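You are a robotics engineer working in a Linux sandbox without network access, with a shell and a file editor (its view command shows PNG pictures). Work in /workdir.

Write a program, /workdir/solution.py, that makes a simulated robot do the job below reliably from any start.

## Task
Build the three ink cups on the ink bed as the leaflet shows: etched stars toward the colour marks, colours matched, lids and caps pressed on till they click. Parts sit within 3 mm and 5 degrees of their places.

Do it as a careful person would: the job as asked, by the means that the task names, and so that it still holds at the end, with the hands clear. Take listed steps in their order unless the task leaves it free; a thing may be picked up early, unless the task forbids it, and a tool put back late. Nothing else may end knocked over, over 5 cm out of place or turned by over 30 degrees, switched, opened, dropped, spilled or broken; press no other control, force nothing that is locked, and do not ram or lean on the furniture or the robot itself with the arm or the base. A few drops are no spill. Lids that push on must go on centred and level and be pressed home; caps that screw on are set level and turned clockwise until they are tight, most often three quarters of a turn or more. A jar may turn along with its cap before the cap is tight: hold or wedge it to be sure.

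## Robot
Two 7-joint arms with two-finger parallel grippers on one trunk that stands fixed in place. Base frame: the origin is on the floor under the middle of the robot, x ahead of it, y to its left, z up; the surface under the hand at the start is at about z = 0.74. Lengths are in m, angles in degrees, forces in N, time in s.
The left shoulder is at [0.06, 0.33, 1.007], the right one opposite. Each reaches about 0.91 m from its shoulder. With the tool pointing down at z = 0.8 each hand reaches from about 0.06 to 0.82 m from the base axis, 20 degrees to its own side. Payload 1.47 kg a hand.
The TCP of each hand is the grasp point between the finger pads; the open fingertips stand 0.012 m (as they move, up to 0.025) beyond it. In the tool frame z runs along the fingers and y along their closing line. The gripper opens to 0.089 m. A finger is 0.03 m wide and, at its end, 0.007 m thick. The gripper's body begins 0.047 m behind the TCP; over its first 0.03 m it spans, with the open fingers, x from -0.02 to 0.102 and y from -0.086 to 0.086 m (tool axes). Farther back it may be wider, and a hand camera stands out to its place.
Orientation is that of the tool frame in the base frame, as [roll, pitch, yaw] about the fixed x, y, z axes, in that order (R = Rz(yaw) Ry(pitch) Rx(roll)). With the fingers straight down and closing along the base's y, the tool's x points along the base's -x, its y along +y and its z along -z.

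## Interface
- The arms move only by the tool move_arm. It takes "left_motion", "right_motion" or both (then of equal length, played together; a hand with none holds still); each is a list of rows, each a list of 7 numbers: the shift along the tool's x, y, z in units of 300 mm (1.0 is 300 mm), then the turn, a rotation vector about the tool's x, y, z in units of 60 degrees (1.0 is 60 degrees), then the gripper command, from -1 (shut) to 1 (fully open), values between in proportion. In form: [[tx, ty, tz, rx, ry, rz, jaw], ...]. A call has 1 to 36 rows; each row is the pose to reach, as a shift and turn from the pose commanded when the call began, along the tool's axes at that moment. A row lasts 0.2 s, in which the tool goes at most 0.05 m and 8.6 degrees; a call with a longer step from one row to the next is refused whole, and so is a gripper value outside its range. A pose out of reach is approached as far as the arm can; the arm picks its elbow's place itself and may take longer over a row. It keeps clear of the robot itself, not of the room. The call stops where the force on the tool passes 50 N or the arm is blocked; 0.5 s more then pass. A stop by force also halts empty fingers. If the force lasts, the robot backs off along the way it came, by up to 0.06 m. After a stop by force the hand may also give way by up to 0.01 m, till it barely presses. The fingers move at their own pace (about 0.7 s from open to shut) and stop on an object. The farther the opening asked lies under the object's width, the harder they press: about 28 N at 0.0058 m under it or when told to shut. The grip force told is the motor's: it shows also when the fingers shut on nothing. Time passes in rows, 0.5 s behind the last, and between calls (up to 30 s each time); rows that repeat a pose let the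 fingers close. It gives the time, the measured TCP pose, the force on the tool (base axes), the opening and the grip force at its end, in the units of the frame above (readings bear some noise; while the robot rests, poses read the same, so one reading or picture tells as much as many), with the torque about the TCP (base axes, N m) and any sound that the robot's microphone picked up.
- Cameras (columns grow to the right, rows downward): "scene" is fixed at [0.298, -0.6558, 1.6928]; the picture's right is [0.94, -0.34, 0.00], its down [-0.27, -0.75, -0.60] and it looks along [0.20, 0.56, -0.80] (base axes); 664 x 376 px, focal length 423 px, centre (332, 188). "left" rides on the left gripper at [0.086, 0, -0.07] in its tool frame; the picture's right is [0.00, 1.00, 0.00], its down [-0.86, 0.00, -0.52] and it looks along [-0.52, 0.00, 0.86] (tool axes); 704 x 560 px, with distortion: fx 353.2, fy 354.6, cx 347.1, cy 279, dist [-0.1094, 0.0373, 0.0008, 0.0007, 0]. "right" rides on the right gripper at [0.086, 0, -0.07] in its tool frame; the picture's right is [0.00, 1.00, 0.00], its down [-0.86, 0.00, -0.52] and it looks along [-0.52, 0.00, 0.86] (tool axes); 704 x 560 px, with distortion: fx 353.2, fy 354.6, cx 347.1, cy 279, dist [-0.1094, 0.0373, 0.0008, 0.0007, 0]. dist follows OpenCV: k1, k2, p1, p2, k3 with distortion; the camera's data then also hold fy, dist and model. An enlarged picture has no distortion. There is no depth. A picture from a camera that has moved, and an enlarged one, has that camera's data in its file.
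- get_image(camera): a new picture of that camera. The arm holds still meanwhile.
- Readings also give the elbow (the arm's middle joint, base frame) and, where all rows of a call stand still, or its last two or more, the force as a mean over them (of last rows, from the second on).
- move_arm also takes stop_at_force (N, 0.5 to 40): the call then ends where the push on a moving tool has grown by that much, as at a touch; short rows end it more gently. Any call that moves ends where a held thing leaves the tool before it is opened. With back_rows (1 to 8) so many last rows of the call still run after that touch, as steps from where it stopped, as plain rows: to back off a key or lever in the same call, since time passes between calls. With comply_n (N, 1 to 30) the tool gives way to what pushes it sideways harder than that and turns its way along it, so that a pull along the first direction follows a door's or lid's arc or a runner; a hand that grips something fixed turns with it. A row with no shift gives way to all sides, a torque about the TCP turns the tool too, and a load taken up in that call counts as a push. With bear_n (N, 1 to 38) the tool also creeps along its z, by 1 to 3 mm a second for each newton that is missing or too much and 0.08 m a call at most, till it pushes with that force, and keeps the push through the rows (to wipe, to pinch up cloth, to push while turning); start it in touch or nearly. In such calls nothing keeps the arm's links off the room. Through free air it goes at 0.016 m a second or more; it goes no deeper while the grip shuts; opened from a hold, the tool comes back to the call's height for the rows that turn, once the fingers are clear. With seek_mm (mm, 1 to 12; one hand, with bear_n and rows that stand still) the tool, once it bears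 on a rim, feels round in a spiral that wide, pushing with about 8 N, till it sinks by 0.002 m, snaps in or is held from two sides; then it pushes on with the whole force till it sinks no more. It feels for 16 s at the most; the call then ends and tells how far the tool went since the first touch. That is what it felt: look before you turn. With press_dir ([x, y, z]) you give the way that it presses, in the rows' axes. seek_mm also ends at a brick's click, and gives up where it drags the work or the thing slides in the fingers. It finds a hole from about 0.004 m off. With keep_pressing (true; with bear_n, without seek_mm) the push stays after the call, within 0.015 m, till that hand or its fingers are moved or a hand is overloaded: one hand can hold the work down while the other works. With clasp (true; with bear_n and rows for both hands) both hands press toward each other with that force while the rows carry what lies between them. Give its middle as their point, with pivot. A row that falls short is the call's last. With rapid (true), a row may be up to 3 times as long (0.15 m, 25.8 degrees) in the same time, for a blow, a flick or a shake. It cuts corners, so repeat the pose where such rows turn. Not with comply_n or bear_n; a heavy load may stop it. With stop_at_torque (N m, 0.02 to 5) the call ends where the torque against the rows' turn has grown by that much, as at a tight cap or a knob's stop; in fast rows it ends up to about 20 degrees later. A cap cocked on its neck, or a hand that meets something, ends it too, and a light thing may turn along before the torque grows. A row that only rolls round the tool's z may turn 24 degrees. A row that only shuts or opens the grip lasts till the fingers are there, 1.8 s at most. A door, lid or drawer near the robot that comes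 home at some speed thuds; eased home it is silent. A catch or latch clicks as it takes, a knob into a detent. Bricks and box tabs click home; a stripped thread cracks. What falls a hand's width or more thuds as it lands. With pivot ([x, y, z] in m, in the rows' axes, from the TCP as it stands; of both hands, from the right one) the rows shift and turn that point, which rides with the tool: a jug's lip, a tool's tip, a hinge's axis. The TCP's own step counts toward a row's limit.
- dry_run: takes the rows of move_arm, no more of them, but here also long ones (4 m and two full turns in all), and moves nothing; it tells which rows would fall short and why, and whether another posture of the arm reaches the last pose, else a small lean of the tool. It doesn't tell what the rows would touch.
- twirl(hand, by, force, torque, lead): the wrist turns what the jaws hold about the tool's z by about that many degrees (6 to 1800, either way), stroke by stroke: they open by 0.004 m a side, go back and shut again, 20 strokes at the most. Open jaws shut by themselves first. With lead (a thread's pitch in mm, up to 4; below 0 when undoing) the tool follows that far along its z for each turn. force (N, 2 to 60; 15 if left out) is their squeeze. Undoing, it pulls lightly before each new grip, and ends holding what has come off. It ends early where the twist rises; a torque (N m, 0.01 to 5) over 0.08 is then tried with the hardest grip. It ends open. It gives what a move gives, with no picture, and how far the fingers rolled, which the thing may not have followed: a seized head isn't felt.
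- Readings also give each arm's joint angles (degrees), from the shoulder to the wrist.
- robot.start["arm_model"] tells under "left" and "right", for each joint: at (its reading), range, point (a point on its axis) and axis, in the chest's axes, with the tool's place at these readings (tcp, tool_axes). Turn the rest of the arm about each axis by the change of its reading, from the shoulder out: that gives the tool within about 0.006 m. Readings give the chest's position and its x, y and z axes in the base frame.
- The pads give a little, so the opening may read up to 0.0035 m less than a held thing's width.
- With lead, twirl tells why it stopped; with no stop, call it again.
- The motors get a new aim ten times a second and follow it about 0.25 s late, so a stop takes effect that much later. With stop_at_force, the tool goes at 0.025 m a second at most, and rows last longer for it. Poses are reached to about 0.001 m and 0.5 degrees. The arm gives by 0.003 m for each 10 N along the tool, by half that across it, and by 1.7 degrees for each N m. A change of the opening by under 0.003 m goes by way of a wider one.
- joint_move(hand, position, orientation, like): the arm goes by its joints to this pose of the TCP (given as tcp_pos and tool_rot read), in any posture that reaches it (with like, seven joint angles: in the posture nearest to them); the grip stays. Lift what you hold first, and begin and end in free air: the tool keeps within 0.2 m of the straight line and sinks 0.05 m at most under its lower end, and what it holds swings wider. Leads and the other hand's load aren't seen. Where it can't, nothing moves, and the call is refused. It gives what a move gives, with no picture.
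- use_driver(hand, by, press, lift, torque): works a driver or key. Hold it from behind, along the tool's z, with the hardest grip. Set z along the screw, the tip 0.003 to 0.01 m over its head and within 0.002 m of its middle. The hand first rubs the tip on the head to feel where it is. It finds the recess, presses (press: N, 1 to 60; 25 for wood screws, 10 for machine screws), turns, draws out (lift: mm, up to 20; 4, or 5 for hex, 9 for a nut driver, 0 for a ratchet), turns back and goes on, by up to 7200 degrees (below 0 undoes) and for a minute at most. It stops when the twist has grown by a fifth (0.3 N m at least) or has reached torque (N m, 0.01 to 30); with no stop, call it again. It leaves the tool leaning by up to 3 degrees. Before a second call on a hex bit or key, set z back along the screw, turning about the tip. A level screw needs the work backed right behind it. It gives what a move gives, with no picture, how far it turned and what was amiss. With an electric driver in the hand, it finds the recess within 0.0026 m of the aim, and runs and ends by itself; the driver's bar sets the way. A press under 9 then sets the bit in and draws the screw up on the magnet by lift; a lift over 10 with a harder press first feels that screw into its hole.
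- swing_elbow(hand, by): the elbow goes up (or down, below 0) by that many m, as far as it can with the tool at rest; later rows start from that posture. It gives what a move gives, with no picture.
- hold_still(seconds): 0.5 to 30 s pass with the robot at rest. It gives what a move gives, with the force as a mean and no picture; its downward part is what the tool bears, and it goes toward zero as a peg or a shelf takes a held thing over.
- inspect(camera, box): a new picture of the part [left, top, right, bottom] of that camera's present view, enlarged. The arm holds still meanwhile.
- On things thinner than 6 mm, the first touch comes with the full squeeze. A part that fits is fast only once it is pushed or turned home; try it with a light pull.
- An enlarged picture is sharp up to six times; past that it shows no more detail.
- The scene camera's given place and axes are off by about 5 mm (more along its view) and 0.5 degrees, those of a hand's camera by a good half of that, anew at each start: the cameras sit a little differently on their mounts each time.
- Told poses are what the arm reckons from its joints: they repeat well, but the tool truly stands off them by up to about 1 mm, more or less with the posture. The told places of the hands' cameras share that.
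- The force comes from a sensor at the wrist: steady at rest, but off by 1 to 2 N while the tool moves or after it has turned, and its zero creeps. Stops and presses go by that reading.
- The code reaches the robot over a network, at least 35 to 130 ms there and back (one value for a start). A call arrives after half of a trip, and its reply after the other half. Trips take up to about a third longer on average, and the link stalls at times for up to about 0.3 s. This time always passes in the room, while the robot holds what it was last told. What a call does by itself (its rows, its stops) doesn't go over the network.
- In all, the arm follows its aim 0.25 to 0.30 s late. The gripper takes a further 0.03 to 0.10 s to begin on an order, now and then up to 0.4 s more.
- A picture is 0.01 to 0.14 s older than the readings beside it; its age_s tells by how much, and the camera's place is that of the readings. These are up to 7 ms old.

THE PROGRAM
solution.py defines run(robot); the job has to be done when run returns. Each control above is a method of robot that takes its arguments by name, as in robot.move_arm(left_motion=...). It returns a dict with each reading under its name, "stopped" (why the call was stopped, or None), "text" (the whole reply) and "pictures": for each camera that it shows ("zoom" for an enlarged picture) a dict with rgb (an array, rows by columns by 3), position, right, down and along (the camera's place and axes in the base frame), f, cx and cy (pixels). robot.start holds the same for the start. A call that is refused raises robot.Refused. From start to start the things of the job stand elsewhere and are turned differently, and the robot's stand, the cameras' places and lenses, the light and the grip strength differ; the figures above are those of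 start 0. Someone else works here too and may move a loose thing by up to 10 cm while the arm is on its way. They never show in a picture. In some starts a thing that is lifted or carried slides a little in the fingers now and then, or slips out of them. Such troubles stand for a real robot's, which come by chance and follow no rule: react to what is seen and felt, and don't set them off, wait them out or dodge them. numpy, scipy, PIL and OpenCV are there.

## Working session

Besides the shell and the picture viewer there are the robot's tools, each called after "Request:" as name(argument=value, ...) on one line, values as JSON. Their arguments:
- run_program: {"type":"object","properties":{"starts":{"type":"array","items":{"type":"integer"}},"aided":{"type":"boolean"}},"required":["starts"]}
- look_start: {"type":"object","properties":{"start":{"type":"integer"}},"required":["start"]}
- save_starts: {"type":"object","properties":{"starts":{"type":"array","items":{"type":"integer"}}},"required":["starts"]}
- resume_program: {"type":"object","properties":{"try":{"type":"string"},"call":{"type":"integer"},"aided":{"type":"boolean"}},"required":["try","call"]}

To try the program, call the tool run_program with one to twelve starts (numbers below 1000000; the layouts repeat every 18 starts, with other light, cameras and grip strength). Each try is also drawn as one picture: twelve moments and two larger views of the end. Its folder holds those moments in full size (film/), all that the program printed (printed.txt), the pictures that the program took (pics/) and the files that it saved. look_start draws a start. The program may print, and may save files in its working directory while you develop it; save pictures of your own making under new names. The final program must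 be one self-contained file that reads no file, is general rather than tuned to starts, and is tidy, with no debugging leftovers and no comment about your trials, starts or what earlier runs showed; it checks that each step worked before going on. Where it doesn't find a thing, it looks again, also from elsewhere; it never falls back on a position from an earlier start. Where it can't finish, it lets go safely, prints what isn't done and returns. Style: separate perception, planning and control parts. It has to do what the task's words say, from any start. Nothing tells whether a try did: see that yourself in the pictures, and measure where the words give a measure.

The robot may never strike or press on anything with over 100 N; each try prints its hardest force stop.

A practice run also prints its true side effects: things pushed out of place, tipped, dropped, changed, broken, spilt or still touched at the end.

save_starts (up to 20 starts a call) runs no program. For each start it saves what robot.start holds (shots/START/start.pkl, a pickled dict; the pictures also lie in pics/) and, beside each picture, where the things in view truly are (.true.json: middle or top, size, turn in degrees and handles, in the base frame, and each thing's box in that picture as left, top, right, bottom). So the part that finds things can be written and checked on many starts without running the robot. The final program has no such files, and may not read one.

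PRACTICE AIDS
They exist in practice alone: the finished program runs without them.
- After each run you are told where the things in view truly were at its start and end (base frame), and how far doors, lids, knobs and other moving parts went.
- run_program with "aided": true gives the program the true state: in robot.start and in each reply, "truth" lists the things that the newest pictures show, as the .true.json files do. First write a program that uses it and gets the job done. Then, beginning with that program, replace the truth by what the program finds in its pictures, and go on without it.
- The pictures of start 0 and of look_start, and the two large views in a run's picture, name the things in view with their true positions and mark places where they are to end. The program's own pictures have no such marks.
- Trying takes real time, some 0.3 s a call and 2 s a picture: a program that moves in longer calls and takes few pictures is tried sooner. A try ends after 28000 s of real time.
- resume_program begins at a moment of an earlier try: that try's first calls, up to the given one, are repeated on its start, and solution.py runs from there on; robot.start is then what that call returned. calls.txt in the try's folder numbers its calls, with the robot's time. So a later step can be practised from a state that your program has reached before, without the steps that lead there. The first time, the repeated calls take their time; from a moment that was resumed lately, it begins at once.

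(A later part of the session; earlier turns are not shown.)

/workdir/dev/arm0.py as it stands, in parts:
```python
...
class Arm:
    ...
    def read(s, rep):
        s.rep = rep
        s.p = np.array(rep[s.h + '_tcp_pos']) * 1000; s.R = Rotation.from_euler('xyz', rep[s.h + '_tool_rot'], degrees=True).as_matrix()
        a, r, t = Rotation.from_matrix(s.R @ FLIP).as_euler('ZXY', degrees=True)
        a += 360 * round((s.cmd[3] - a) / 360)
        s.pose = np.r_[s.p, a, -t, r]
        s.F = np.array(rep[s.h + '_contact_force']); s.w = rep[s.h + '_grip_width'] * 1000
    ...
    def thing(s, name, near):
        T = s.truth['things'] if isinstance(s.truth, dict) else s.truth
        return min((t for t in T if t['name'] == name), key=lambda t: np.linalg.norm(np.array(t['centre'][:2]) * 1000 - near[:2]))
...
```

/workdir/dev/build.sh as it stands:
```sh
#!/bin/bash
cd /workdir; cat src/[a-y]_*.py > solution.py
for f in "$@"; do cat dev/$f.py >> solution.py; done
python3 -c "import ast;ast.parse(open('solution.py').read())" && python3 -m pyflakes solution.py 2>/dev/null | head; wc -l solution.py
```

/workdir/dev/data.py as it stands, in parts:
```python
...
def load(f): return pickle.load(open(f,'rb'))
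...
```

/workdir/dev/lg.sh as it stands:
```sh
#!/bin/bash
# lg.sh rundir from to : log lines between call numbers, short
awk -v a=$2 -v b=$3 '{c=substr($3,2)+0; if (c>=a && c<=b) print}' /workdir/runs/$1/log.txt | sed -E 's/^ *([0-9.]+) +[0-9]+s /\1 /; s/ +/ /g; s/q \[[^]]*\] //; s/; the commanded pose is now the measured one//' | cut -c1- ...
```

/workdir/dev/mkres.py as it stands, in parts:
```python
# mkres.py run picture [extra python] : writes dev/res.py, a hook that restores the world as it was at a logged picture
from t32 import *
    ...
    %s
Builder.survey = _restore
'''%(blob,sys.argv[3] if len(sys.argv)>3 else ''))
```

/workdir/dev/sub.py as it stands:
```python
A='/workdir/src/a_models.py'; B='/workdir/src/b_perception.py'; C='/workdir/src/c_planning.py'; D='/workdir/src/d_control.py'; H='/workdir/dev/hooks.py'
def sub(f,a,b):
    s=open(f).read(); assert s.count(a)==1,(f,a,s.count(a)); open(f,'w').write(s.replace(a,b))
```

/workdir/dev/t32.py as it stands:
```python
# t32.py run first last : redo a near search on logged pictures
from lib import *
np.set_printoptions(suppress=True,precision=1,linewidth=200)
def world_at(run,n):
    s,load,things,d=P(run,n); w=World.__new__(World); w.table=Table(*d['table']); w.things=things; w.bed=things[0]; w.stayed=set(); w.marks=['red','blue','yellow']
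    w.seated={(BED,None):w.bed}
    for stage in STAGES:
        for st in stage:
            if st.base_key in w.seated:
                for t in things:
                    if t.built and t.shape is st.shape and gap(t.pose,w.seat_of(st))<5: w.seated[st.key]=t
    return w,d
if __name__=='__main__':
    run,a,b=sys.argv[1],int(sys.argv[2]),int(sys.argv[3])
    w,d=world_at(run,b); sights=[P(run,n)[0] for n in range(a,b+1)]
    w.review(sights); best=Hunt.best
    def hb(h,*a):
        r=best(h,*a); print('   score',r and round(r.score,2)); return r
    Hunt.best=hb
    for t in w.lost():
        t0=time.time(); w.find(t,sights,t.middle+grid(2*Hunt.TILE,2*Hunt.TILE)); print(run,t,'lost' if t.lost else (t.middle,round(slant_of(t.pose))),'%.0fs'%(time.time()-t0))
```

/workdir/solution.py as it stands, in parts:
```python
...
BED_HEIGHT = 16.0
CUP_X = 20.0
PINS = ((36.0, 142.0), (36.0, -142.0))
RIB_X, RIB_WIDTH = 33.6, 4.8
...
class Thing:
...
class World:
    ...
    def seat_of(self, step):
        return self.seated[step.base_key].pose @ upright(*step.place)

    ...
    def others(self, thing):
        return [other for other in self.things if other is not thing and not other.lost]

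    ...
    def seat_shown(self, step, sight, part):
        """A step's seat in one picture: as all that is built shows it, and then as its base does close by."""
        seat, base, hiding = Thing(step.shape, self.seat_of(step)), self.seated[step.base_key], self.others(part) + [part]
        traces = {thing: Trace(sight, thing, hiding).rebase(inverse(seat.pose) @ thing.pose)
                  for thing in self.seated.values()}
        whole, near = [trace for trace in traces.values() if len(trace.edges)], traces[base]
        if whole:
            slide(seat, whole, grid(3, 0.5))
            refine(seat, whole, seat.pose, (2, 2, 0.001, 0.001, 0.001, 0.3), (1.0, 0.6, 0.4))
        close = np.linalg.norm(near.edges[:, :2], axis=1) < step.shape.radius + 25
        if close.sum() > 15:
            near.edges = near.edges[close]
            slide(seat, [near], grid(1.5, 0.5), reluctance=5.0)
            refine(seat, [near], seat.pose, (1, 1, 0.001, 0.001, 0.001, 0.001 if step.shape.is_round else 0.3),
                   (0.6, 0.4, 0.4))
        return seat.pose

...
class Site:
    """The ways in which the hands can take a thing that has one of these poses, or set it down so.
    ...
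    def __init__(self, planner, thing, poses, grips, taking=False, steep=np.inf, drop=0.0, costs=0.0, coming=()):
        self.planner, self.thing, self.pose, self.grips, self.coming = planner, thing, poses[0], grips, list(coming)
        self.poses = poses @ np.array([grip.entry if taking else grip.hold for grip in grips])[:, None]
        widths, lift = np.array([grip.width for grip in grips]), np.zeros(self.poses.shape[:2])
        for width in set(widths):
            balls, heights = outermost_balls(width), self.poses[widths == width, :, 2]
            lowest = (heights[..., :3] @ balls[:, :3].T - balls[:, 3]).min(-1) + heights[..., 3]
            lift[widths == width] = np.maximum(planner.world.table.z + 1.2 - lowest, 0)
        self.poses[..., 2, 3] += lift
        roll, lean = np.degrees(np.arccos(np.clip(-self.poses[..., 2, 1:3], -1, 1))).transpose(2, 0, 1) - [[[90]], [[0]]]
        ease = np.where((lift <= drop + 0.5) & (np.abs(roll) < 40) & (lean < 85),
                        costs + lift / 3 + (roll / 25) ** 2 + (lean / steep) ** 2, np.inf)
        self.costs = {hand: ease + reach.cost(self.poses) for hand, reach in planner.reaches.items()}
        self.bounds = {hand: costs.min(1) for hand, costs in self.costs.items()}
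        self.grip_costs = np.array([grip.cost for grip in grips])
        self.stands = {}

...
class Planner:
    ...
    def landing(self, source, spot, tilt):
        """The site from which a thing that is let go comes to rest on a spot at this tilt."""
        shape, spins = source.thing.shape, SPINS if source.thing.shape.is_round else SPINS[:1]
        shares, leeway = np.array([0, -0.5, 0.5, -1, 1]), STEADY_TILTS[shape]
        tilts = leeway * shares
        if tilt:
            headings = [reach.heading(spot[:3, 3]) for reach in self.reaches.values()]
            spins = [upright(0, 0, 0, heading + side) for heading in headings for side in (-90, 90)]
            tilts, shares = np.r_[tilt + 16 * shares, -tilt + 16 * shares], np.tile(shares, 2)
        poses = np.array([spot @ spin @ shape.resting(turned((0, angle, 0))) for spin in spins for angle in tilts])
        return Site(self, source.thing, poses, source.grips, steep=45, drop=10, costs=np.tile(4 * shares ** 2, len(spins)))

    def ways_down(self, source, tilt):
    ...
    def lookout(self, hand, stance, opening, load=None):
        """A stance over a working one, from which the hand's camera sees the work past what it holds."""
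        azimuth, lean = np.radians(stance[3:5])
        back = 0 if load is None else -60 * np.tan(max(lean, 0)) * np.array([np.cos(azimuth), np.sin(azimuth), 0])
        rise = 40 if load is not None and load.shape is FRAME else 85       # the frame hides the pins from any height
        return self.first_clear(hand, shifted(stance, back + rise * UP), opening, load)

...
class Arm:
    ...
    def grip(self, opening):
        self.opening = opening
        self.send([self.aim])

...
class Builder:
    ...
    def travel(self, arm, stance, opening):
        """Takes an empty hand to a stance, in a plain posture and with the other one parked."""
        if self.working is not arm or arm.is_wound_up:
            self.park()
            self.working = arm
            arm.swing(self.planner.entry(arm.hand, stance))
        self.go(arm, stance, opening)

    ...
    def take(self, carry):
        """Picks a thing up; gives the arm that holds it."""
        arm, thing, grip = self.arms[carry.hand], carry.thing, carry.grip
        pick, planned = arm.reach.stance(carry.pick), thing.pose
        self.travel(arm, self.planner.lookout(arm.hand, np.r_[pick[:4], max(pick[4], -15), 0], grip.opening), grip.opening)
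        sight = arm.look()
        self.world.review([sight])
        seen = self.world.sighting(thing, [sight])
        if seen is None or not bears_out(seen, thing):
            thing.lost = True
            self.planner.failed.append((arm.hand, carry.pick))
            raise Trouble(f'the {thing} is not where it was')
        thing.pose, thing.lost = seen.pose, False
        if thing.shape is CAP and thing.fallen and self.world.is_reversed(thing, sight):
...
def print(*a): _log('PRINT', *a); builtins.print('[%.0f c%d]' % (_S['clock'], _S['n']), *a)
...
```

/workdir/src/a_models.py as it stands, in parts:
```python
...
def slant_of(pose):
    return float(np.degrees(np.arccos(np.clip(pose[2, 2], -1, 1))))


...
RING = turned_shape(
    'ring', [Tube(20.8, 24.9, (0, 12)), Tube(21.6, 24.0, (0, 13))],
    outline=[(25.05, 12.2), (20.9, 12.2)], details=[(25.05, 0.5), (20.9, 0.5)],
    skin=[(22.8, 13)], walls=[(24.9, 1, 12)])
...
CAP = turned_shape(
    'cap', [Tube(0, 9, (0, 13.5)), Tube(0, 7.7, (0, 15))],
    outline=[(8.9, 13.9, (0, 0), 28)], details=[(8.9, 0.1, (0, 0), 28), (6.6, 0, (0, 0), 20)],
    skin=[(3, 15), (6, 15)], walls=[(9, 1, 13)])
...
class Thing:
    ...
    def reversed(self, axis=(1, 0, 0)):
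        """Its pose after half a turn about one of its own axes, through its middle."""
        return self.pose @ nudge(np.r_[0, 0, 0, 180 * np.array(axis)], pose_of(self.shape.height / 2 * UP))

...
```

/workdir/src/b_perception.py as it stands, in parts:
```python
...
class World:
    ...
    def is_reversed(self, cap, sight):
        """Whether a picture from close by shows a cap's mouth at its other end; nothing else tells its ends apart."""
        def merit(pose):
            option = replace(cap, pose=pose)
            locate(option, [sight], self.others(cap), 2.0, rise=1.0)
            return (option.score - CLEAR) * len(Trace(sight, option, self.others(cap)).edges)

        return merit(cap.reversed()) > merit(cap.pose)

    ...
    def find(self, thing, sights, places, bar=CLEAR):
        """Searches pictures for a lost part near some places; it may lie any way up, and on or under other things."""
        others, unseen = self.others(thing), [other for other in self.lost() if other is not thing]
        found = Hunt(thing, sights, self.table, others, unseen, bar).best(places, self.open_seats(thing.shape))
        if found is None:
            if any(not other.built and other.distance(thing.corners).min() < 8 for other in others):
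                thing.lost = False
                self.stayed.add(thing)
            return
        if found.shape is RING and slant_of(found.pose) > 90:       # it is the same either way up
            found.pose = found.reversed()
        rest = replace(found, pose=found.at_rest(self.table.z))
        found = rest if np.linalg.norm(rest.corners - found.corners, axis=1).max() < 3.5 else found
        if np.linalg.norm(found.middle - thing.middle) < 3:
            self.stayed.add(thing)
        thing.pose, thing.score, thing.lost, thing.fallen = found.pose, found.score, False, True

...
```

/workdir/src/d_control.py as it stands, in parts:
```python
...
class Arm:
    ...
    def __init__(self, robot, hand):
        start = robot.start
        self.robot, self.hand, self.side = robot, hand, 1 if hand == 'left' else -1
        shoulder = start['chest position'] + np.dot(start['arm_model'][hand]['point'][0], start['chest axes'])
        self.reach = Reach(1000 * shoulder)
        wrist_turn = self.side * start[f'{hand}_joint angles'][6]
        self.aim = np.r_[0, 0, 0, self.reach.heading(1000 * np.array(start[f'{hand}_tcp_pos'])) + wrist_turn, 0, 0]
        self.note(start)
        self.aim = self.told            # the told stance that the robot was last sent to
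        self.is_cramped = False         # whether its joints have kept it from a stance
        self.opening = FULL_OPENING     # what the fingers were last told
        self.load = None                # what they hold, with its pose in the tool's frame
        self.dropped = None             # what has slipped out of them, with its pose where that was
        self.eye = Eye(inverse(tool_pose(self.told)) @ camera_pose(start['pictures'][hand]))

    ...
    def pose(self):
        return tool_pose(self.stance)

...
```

```bash
cd /workdir/dev; python3 - <<'E'
import pickle,glob
st=pickle.load(open(sorted(glob.glob('/workdir/shots/*/start.pkl'))[0],'rb'))
am={h:{'point':[list(map(float,st['arm_model'][h]['point'][0]))]} for h in ('left','right')}
s=open('mkres.py').read()
s=s.replace("Builder.survey = _restore\n","""Builder.survey = _restore
_run2 = run
def run(robot):
    robot.start = dict({'arm_model': %r}, **robot.start)
    robot.start['pictures'] = {h: robot.get_image(camera=h)['pictures'][h] for h in ('left', 'right')}
    _run2(robot)
"""%am)
open('mkres.py','w').write(s)
E
python3 mkres.py 028_start28 138 "w.things.append(Thing(CAP, arm.pose @ d['load'][1], lost=True)); b.TRIES = 4"; ./build.sh hooks res
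```

```text
2376 solution.py
```

Request:
resume_program(try="028_start28", call=579, aided=true)

```text
start 28: the program ran to its end; ended at 1463 s after 23 calls; force stops 0; side effects: none; picture: runs/030_start28/film.png
truly, at the start (base frame, m): etched plate middle [0.598, 0.485, 0.745], turned -120.0 degrees; etched plate middle [0.485, 0.36, 0.745], turned -143.0 degrees; etched plate middle [0.514, -0.053, 0.745], turned 63.0 degrees; cup frame middle [0.829, -0.033, 0.75], turned -83.0 degrees; doctor ring middle [0.461, 0.045, 0.746], turned 71.0 degrees; doctor ring middle [0.544, 0.146, 0.746], turned 120.0 degrees; doctor ring middle [0.641, 0.307, 0.746], turned -149.0 degrees; cup barrel middle [0.715, 0.209, 0.761], turned 48.0 degrees; cup barrel middle [0.715, 0.469, 0.761], turned 78.0 degrees; cup barrel middle [0.793, 0.296, 0.761], turned -96.0 degrees; magnet core middle [0.675, -0.246, 0.767], turned 176.0 degrees; magnet core middle [0.565, -0.26, 0.767], turned -110.0 degrees; magnet core middle [0.722, -0.508, 0.767], turned 21.0 degrees; cup lid middle [0.642, -0.427, 0.755], turned 89.0 degrees; cup lid middle [0.919, -0.271, 0.755], turned 18.0 degrees; cup lid middle [0.805, -0.247, 0.755], turned 19.0 degrees
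truly, at the end (base frame, m): etched plate middle [0.65, 0.088, 0.761], turned -90.0 degrees; etched plate middle [0.65, 0.0, 0.761], turned -90.0 degrees; etched plate middle [0.65, -0.088, 0.761], turned -90.0 degrees; cup frame middle [0.673, 0.0, 0.777], turned -90.0 degrees; doctor ring middle [0.672, -0.083, 0.791], turned 3.0 degrees; cup barrel middle [0.67, 0.089, 0.793], turned 32.0 degrees; cup barrel middle [0.66, -0.1, 0.794], turned -80.0 degrees; cup lid middle [0.67, 0.089, 0.824], turned 140.0 degrees; cup lid middle [0.67, 0.001, 0.824], turned 61.0 degrees; cup lid middle [0.643, -0.125, 0.799], turned 9.0 degrees; filler cap middle [0.67, 0.001, 0.841], turned 161.0 degrees; filler cap middle [0.525, -0.237, 0.749], turned 120.0 degrees; filler cap middle [0.67, 0.089, 0.841], turned -23.0 degrees
[1412 c1] Trying again: the hand fell short of its goal.
[1443 c13] Trying again: the cap lies the other way round.
[1455 c18] Trying again: the cap lies the other way round.
[1458 c20] Trying again: the cap lies the other way round.
[1458 c20] Stopped: too many tries have failed.
[1462 c21] Not done: the cap of the right cup.
```

```bash
cd /workdir/dev; ./lg.sh 030_start28 0 23 230 | head -60
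```

```text
1411.6 c1 r 16 [ 533.7 -226.6 858.9 38.9 -21.6 -0.1] dev [ 184.4 202.6 -141. ] w30.0 F [ 0.1 0.1 -0.1] e1080 dt1411.6 ['right hand out of reach, approached as far as the arm can: row 3 (row 3: joint 5, 6 at its end (1 is at the sh
1411.6 c1 PRINT Trying again: the hand fell short of its goal.
1413.3 c2 r 6 [ 531. -227.4 858.6 25.6 -1.1 0. ] dev [-0.4 -0.3 -0.4] w30.0 F [ 0. 0.3 -0.2] e1191 dt1.7 
1416.5 c3 r 12 [ 350.1 -429. 1000.2 25.7 -1.1 -0. ] dev [0. 0. 0.2] w30.0 F [ 0. 0.4 -0.1] e1298 dt3.2 
1421.2 c4 SWING r True [ 350.1 -429. 1000. 0. 10. 0. ] dev [-0.5 0.1 0.3 -0.2 -0.1 -0. ] [ 83 10 -109 115 -171 -70 124] dt4.7 
1422.7 c5 SWING r True [ 537.3 -235.6 940. 11.2 10. 0. ] dev [-0.1 0.7 0.1 0.1 -0.1 -0.2] [-22 -42 0 150 4 64 -23] dt1.5 
1424.3 c6 r 3 [ 537.6 -236.1 901.3 11.2 10. 0. ] dev [ 0.3 -0.5 -0. ] w88.8 F [ 0.1 0.3 -0.2] e1299 dt1.6 
1424.3 c7 picture 1
1427.7 c8 r 13 [ 519.3 -221.2 901.3 91.3 10. -0.2] dev [-0.3 0.2 -0. ] w88.8 F [-0.2 0. 0.2] e1296 dt3.4 
1427.7 c9 picture 2
1433.0 c10 r 23 [ 526.7 -255.3 901.4 -68.9 9.8 0. ] dev [0.3 0.2 0.1] w88.8 F [ 0. 0.4 -0.3] e1296 dt5.3 
1433.0 c11 picture 3
1433.0 c11 FIND cap from [ 520.1 -239. 752.1] at [ 524.7 -237.2 747.7] slant 90 score 0.59 3s [([670, 1, 841], 0), ([525, -237, 749], 95), ([670, 89, 841], 0)]
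1433.0 c11 PLAN 0.9s
1433.0 c11 take cap [ 530.6 -232.6 747.7] right cost 7.7 pick [ 513.8 -245.8 766.2 38.1 60. 0. ] put [ 535. -236.7 768.3 10. -18. 0. ] REST slant 90 -> 12 w18
1442.9 c12 r 23 [ 513.4 -246.1 851.5 38.2 59.8 0.1] dev [-0.4 -0.3 0.2] w30.4 F [ 0.1 0.7 -0.5] e1214 dt9.9 
1442.9 c13 picture 4
1442.9 c13 seen cap [ 530.6 -232.6 747.7] 0.55 0.0 [ 0. -0.3]
1442.9 c13 PRINT Trying again: the cap lies the other way round.
1442.9 c13 PLAN 0.4s
1442.9 c13 take cap [ 518.8 -242.1 747.5] right cost 7.8 pick [ 533.7 -230.6 768.5 37.7 -20. -0. ] put [ 542.4 -242.4 765.9 10. 58. 0. ] REST slant 90 -> 12 w18
1447.4 c14 r 17 [ 349.9 -428.3 1000.8 -0. 10.1 -0.1] dev [-0.2 0.7 0.8] w30.4 F [ 0.1 0.5 -0.2] e1198 dt4.5 
1451.4 c15 SWING r True [ 350.1 -429. 1000. 0. 10. 0. ] dev [-0.2 0.7 0.7 -0. 0.2 -0.1] [-148 58 141 147 -34 75 12] dt4.0 
1453.3 c16 SWING r True [ 533.7 -230.6 940. 37.7 -15. 0. ] dev [0.1 0.6 0.3 0.3 0.1 0.1] [-22 -43 0 150 4 64 -23] dt1.9 
1454.9 c17 r 5 [ 534. -230.6 853.7 37.9 -15. 0. ] dev [ 0.4 -0. 0.2] w30.4 F [0.1 0.2 0.3] e1263 dt1.6 
1454.9 c18 picture 5
1454.9 c18 seen cap [ 518.8 -242.1 747.5] 0.66 0.0 [0.7 0.5]
1454.9 c18 PRINT Trying again: the cap lies the other way round.
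1454.9 c18 PLAN 0.4s
1454.9 c18 take cap [ 531.3 -232.2 747.2] right cost 7.6 pick [ 514.6 -245.5 765.7 38.6 60. 0. ] put [ 535. -236.7 768.3 10. -18. 0. ] REST slant 90 -> 12 w18
1458.3 c19 r 12 [ 514.5 -245.9 851.5 38.4 60.1 0. ] dev [-0.1 -0.4 0.7] w30.4 F [-0.1 0.8 -0.2] e1298 dt3.4 
1458.3 c20 picture 6
1458.3 c20 seen cap [ 531.3 -232.2 747.2] 0.53 0.0 [-1.2 -0.2]
1458.3 c20 PRINT Trying again: the cap lies the other way round.
1458.3 c20 PRINT Stopped: too many tries have failed.
1462.5 c21 r 17 [ 349.8 -428.9 1000.3 0. 9.9 0.1] dev [-0.3 0.1 0.3] w30.4 F [ 0.1 0.3 -0.1] e1253 dt4.2 
1462.5 c21 PRINT Not done: the cap of the right cup.
1462.5 c21 END
```

```bash
cd /workdir/dev; cat > e5.py <<'E'
from sub import *
sub(B,'''        """Whether a picture from close by shows a cap's mouth at its other end; nothing else tells its ends apart."""''',
'''        """Whether a close picture shows that a standing cap is the other way up; only its mouth tells."""''')
sub(B,"""        return merit(cap.reversed()) > merit(cap.pose)""","""        return abs(cap.pose[2, 2]) > 0.9 and merit(cap.reversed()) > merit(cap.pose)""")
sub(B,"""        if found.shape is RING and slant_of(found.pose) > 90:       # it is the same either way up
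            found.pose = found.reversed()
""","""        moved, agreement = np.linalg.norm(found.middle - thing.middle), found.pose[:3, 2] @ thing.pose[:3, 2]
        if found.shape is RING and slant_of(found.pose) > 90 or found.shape is CAP and moved < 20 and agreement < -0.7:
            found.pose = found.reversed()       # their ends look alike
""")
sub(B,"""        if np.linalg.norm(found.middle - thing.middle) < 3:
""","""        if moved < 3:
""")
sub(D,"the cap lies the other way round","the cap stands the other way up")
E
PYTHONPATH=. python3 e5.py; python3 mkres.py 028_start26 67; ./build.sh hooks res
```

```text
2377 solution.py
```

Request:
resume_program(try="028_start26", call=275, aided=true)

```text
start 26: the program ran to its end; ended at 1126 s after 211 calls; force stops 0; side effects: none; picture: runs/031_start26/film.png
truly, at the start (base frame, m): etched plate middle [0.656, 0.4, 0.745], turned -76.0 degrees; etched plate middle [0.561, 0.24, 0.745], turned 75.0 degrees; etched plate middle [0.491, 0.149, 0.745], turned -95.0 degrees; cup frame middle [0.783, -0.184, 0.75], turned -83.0 degrees; doctor ring middle [0.38, 0.111, 0.746], turned 173.0 degrees; doctor ring middle [0.489, 0.03, 0.746], turned 164.0 degrees; doctor ring middle [0.45, 0.426, 0.746], turned 112.0 degrees; cup barrel middle [0.443, 0.338, 0.761], turned -38.0 degrees; cup barrel middle [0.793, 0.326, 0.761], turned 24.0 degrees; cup barrel middle [0.79, 0.22, 0.761], turned 172.0 degrees; magnet core middle [0.366, -0.388, 0.767], turned -14.0 degrees; magnet core middle [0.551, -0.056, 0.767], turned -51.0 degrees; magnet core middle [0.539, -0.482, 0.767], turned 47.0 degrees; cup lid middle [0.659, -0.445, 0.755], turned 136.0 degrees; cup lid middle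 [0.562, -0.363, 0.755], turned 112.0 degrees; cup lid middle [0.399, -0.251, 0.755], turned 112.0 degrees
truly, at the end (base frame, m): etched plate middle [0.65, -0.1, 0.761], turned -90.0 degrees; etched plate middle [0.65, -0.012, 0.761], turned -90.0 degrees; etched plate middle [0.65, -0.188, 0.761], turned -91.0 degrees; cup frame middle [0.673, -0.101, 0.777], turned -90.0 degrees; doctor ring middle [0.67, -0.1, 0.772], turned 124.0 degrees; doctor ring middle [0.669, -0.012, 0.772], turned 75.0 degrees; cup barrel middle [0.669, -0.011, 0.793], turned -18.0 degrees; cup barrel middle [0.67, -0.1, 0.793], turned -7.0 degrees; magnet core middle [0.669, -0.011, 0.801], turned -49.0 degrees; cup lid middle [0.669, -0.011, 0.824], turned 175.0 degrees; cup lid middle [0.67, -0.1, 0.824], turned 128.0 degrees; cup lid middle [0.67, -0.187, 0.824], turned 110.0 degrees; filler cap middle [0.67, -0.1, 0.841], turned -114.0 degrees; filler cap middle [0.669, -0.011, 0.841], turned 103.0 degrees
[1126 c209] All three ink cups are built.
```

```bash
cd /workdir/dev; grep -E "take|PRINT|FIND|INSERTED" ../runs/031_start26/log.txt | sed -E 's/ +/ /g' | cut -c1-220 | head -14
```

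```text
 631.4 754s c6 FIND core from [ 649.5 -203.8 854.9] LOST 40s [([619, -213, 780], 62), ([669, -15, 801], 0), ([667, -101, 801], 0)]
 678.1 839s c14 FIND core from [ 649.5 -203.8 854.9] LOST 42s [([619, -213, 780], 62), ([669, -15, 801], 0), ([667, -101, 801], 0)]
 743.7 1038s c42 FIND core from [ 649.5 -203.8 854.9] LOST 127s [([619, -213, 780], 62), ([669, -15, 801], 0), ([667, -101, 801], 0)]
 784.3 1106s c48 FIND core from [ 649.5 -203.8 854.9] at [ 619.5 -213.6 779.5] slant 62 score 0.38 38s [([619, -213, 780], 62), ([669, -15, 801], 0), ([667, -101, 801], 0)]
 784.3 1124s c48 take core [ 614.4 -236.9 766.9] right cost 12.2 pick [ 612.6 -228.4 794. 73. 8.3 -8.8] put [461.7 -72.1 765. 30. 64. 0. ] REST slant 62 -> 6 w26
 862.5 1200s c67 FIND core from [480.6 -61.1 766.4] at [507.2 -69.6 757.8] slant 78 score 0.55 7s [([506, -68, 758], 78), ([669, -15, 801], 0), ([667, -101, 801], 0)]
 862.5 1201s c67 take core [485.2 -54.9 752.1] right cost 6.6 pick [536.2 -88.9 775.4 -33.7 -18. -0. ] put [472.3 -27.9 804.2 40. 60. -0. ] REST slant 78 -> 0 w12
 904.8 1249s c85 FIND core from [480.4 -20.7 766.4] at [479.5 -23.3 766.4] slant 0 score 0.73 7s [([479, -22, 767], 0), ([669, -15, 801], 0), ([667, -101, 801], 0)]
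 904.8 1250s c85 take core [479.5 -23.3 739.4] right cost 3.0 pick [479.5 -23.3 806.8 33. 0. 0. ] put [ 669.8 -189.5 840.9 17.9 -0. -0. ] the core of the right cup slant 0 -> 0 w12
 938.3 1299s c97 INSERTED core True off [-1.2 1.4 -0. 0.1 0.2 0.3] lean -0 (6.5, 0.0) dt 13.4
 940.6 1303s c100 take red lid [ 658.6 -446.6 739.4] right cost 0.8 pick [ 658.6 -446.6 763.9 -14.7 0. -0. ] put [669.9 -13.5 832.8 27.9 -0. -0. ] the lid of the left cup slant 0 -> 0 w57
 974.9 1377s c112 INSERTED lid True off [ 0.5 4.3 -0.5 -1.2 0. -0.5] lean -0 dt 16.2
 977.3 1382s c115 take blue lid [ 561.8 -364.7 739.4] right cost 0.5 pick [ 561.8 -364.7 763.9 0.7 0. 0. ] put [ 669.8 -101.5 832.9 17.9 -0. -0. ] the lid of the middle cup slant 0 -> 0 w57
1006.4 1439s c127 INSERTED lid True off [-0.7 2.7 0.2 -0.6 0.4 -0.2] lean -0 dt 12.1
```

```bash
cd /workdir; dev/build.sh; awk 'length>120{print FILENAME": "FNR": "length}' src/*.py; python3 - <<'E'
import ast,re,collections
s=open('/workdir/solution.py').read(); t=ast.parse(s)
names=[]
for n in ast.walk(t):
    if isinstance(n,(ast.FunctionDef,ast.ClassDef)): names.append(n.name)
for n in t.body:
    if isinstance(n,ast.Assign):
        for x in ast.walk(n.targets[0]):
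            if isinstance(x,ast.Name): names.append(x.id)
    if isinstance(n,(ast.Import,ast.ImportFrom)): names+=[a.asname or a.name for a in n.names]
for n in ast.walk(t):
    if isinstance(n,ast.Attribute) and isinstance(n.ctx,ast.Store): names.append(n.attr)
print([n for n in set(names) if len(re.findall(r'\b'+n+r'\b',s))<2])
loads=collections.Counter(n.attr for n in ast.walk(t) if isinstance(n,ast.Attribute) and isinstance(n.ctx,ast.Load))
print('never read:',{n.attr for n in ast.walk(t) if isinstance(n,ast.Attribute) and isinstance(n.ctx,ast.Store) and not loads[n.attr]})
for f in ast.walk(t):
    if isinstance(f,ast.FunctionDef):
        used={n.id for n in ast.walk(f) if isinstance(n,ast.Name) and isinstance(n.ctx,ast.Load)}
        un=[a.arg for a in f.args.args if a.arg not in used and a.arg!='self']+[n.id for n in ast.walk(f) if isinstance(n,ast.Name) and isinstance(n.ctx,ast.Store) and n.id not in used and n.id!='_']
        if un: print(f.name,un)
E
grep -nE "open\(|pickle|truth|start [0-9]|trial|debug|TODO" solution.py
```

```text
2281 solution.py
src/b_perception.py: 678: 122
src/c_planning.py: 212: 121
src/c_planning.py: 401: 123
src/d_control.py: 323: 123
['__post_init__', 'CUP_X']
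never read: set()
stand ['hand', 'index']
```

```bash
cd /workdir/dev; cat > e6.py <<'E'
from sub import *
sub(A,"CUP_X = 20.0\n","")
sub(B,"""        seat, base, hiding = Thing(step.shape, self.seat_of(step)), self.seated[step.base_key], self.others(part) + [part]
""","""        seat, base = Thing(step.shape, self.seat_of(step)), self.seated[step.base_key]
        hiding = self.others(part) + [part]
""")
sub(C,"""        roll, lean = np.degrees(np.arccos(np.clip(-self.poses[..., 2, 1:3], -1, 1))).transpose(2, 0, 1) - [[[90]], [[0]]]
""","""        roll = np.degrees(np.arcsin(np.clip(self.poses[..., 2, 1], -1, 1)))
        lean = np.degrees(np.arccos(np.clip(-self.poses[..., 2, 2], -1, 1)))
""")
sub(C,"""        return Site(self, source.thing, poses, source.grips, steep=45, drop=10, costs=np.tile(4 * shares ** 2, len(spins)))
""","""        costs = np.tile(4 * shares ** 2, len(spins))
        return Site(self, source.thing, poses, source.grips, steep=45, drop=10, costs=costs)
""")
sub(D,"""        self.travel(arm, self.planner.lookout(arm.hand, np.r_[pick[:4], max(pick[4], -15), 0], grip.opening), grip.opening)
""","""        lookout = self.planner.lookout(arm.hand, np.r_[pick[:4], max(pick[4], -15), 0], grip.opening)
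        self.travel(arm, lookout, grip.opening)
""")
E
PYTHONPATH=. python3 e6.py; cd ..; dev/build.sh; awk 'length>120{print FILENAME": "FNR": "length}' src/*.py; rm -rf /tmp/src_032; cp -r src /tmp/src_032; tail -15 solution.py
```

```text
2284 solution.py
                    self.world.things.append(arm.release(min(arm.width + PLAY, FULL_OPENING)))

    def undone(self):
        return [str(step) for stage in stages_left(self.world.seated if self.world else ()) for step in stage]


def run(robot):
    builder = Builder(robot)
    for task in builder.build, builder.withdraw:
        try:
            task()
        except (Stuck, Trouble, robot.Refused) as reason:
            print(f'Stopped: {reason}.')
    undone = builder.undone()
    print('Not done: ' + ', '.join(undone) + '.' if undone else 'All three ink cups are built.')
```

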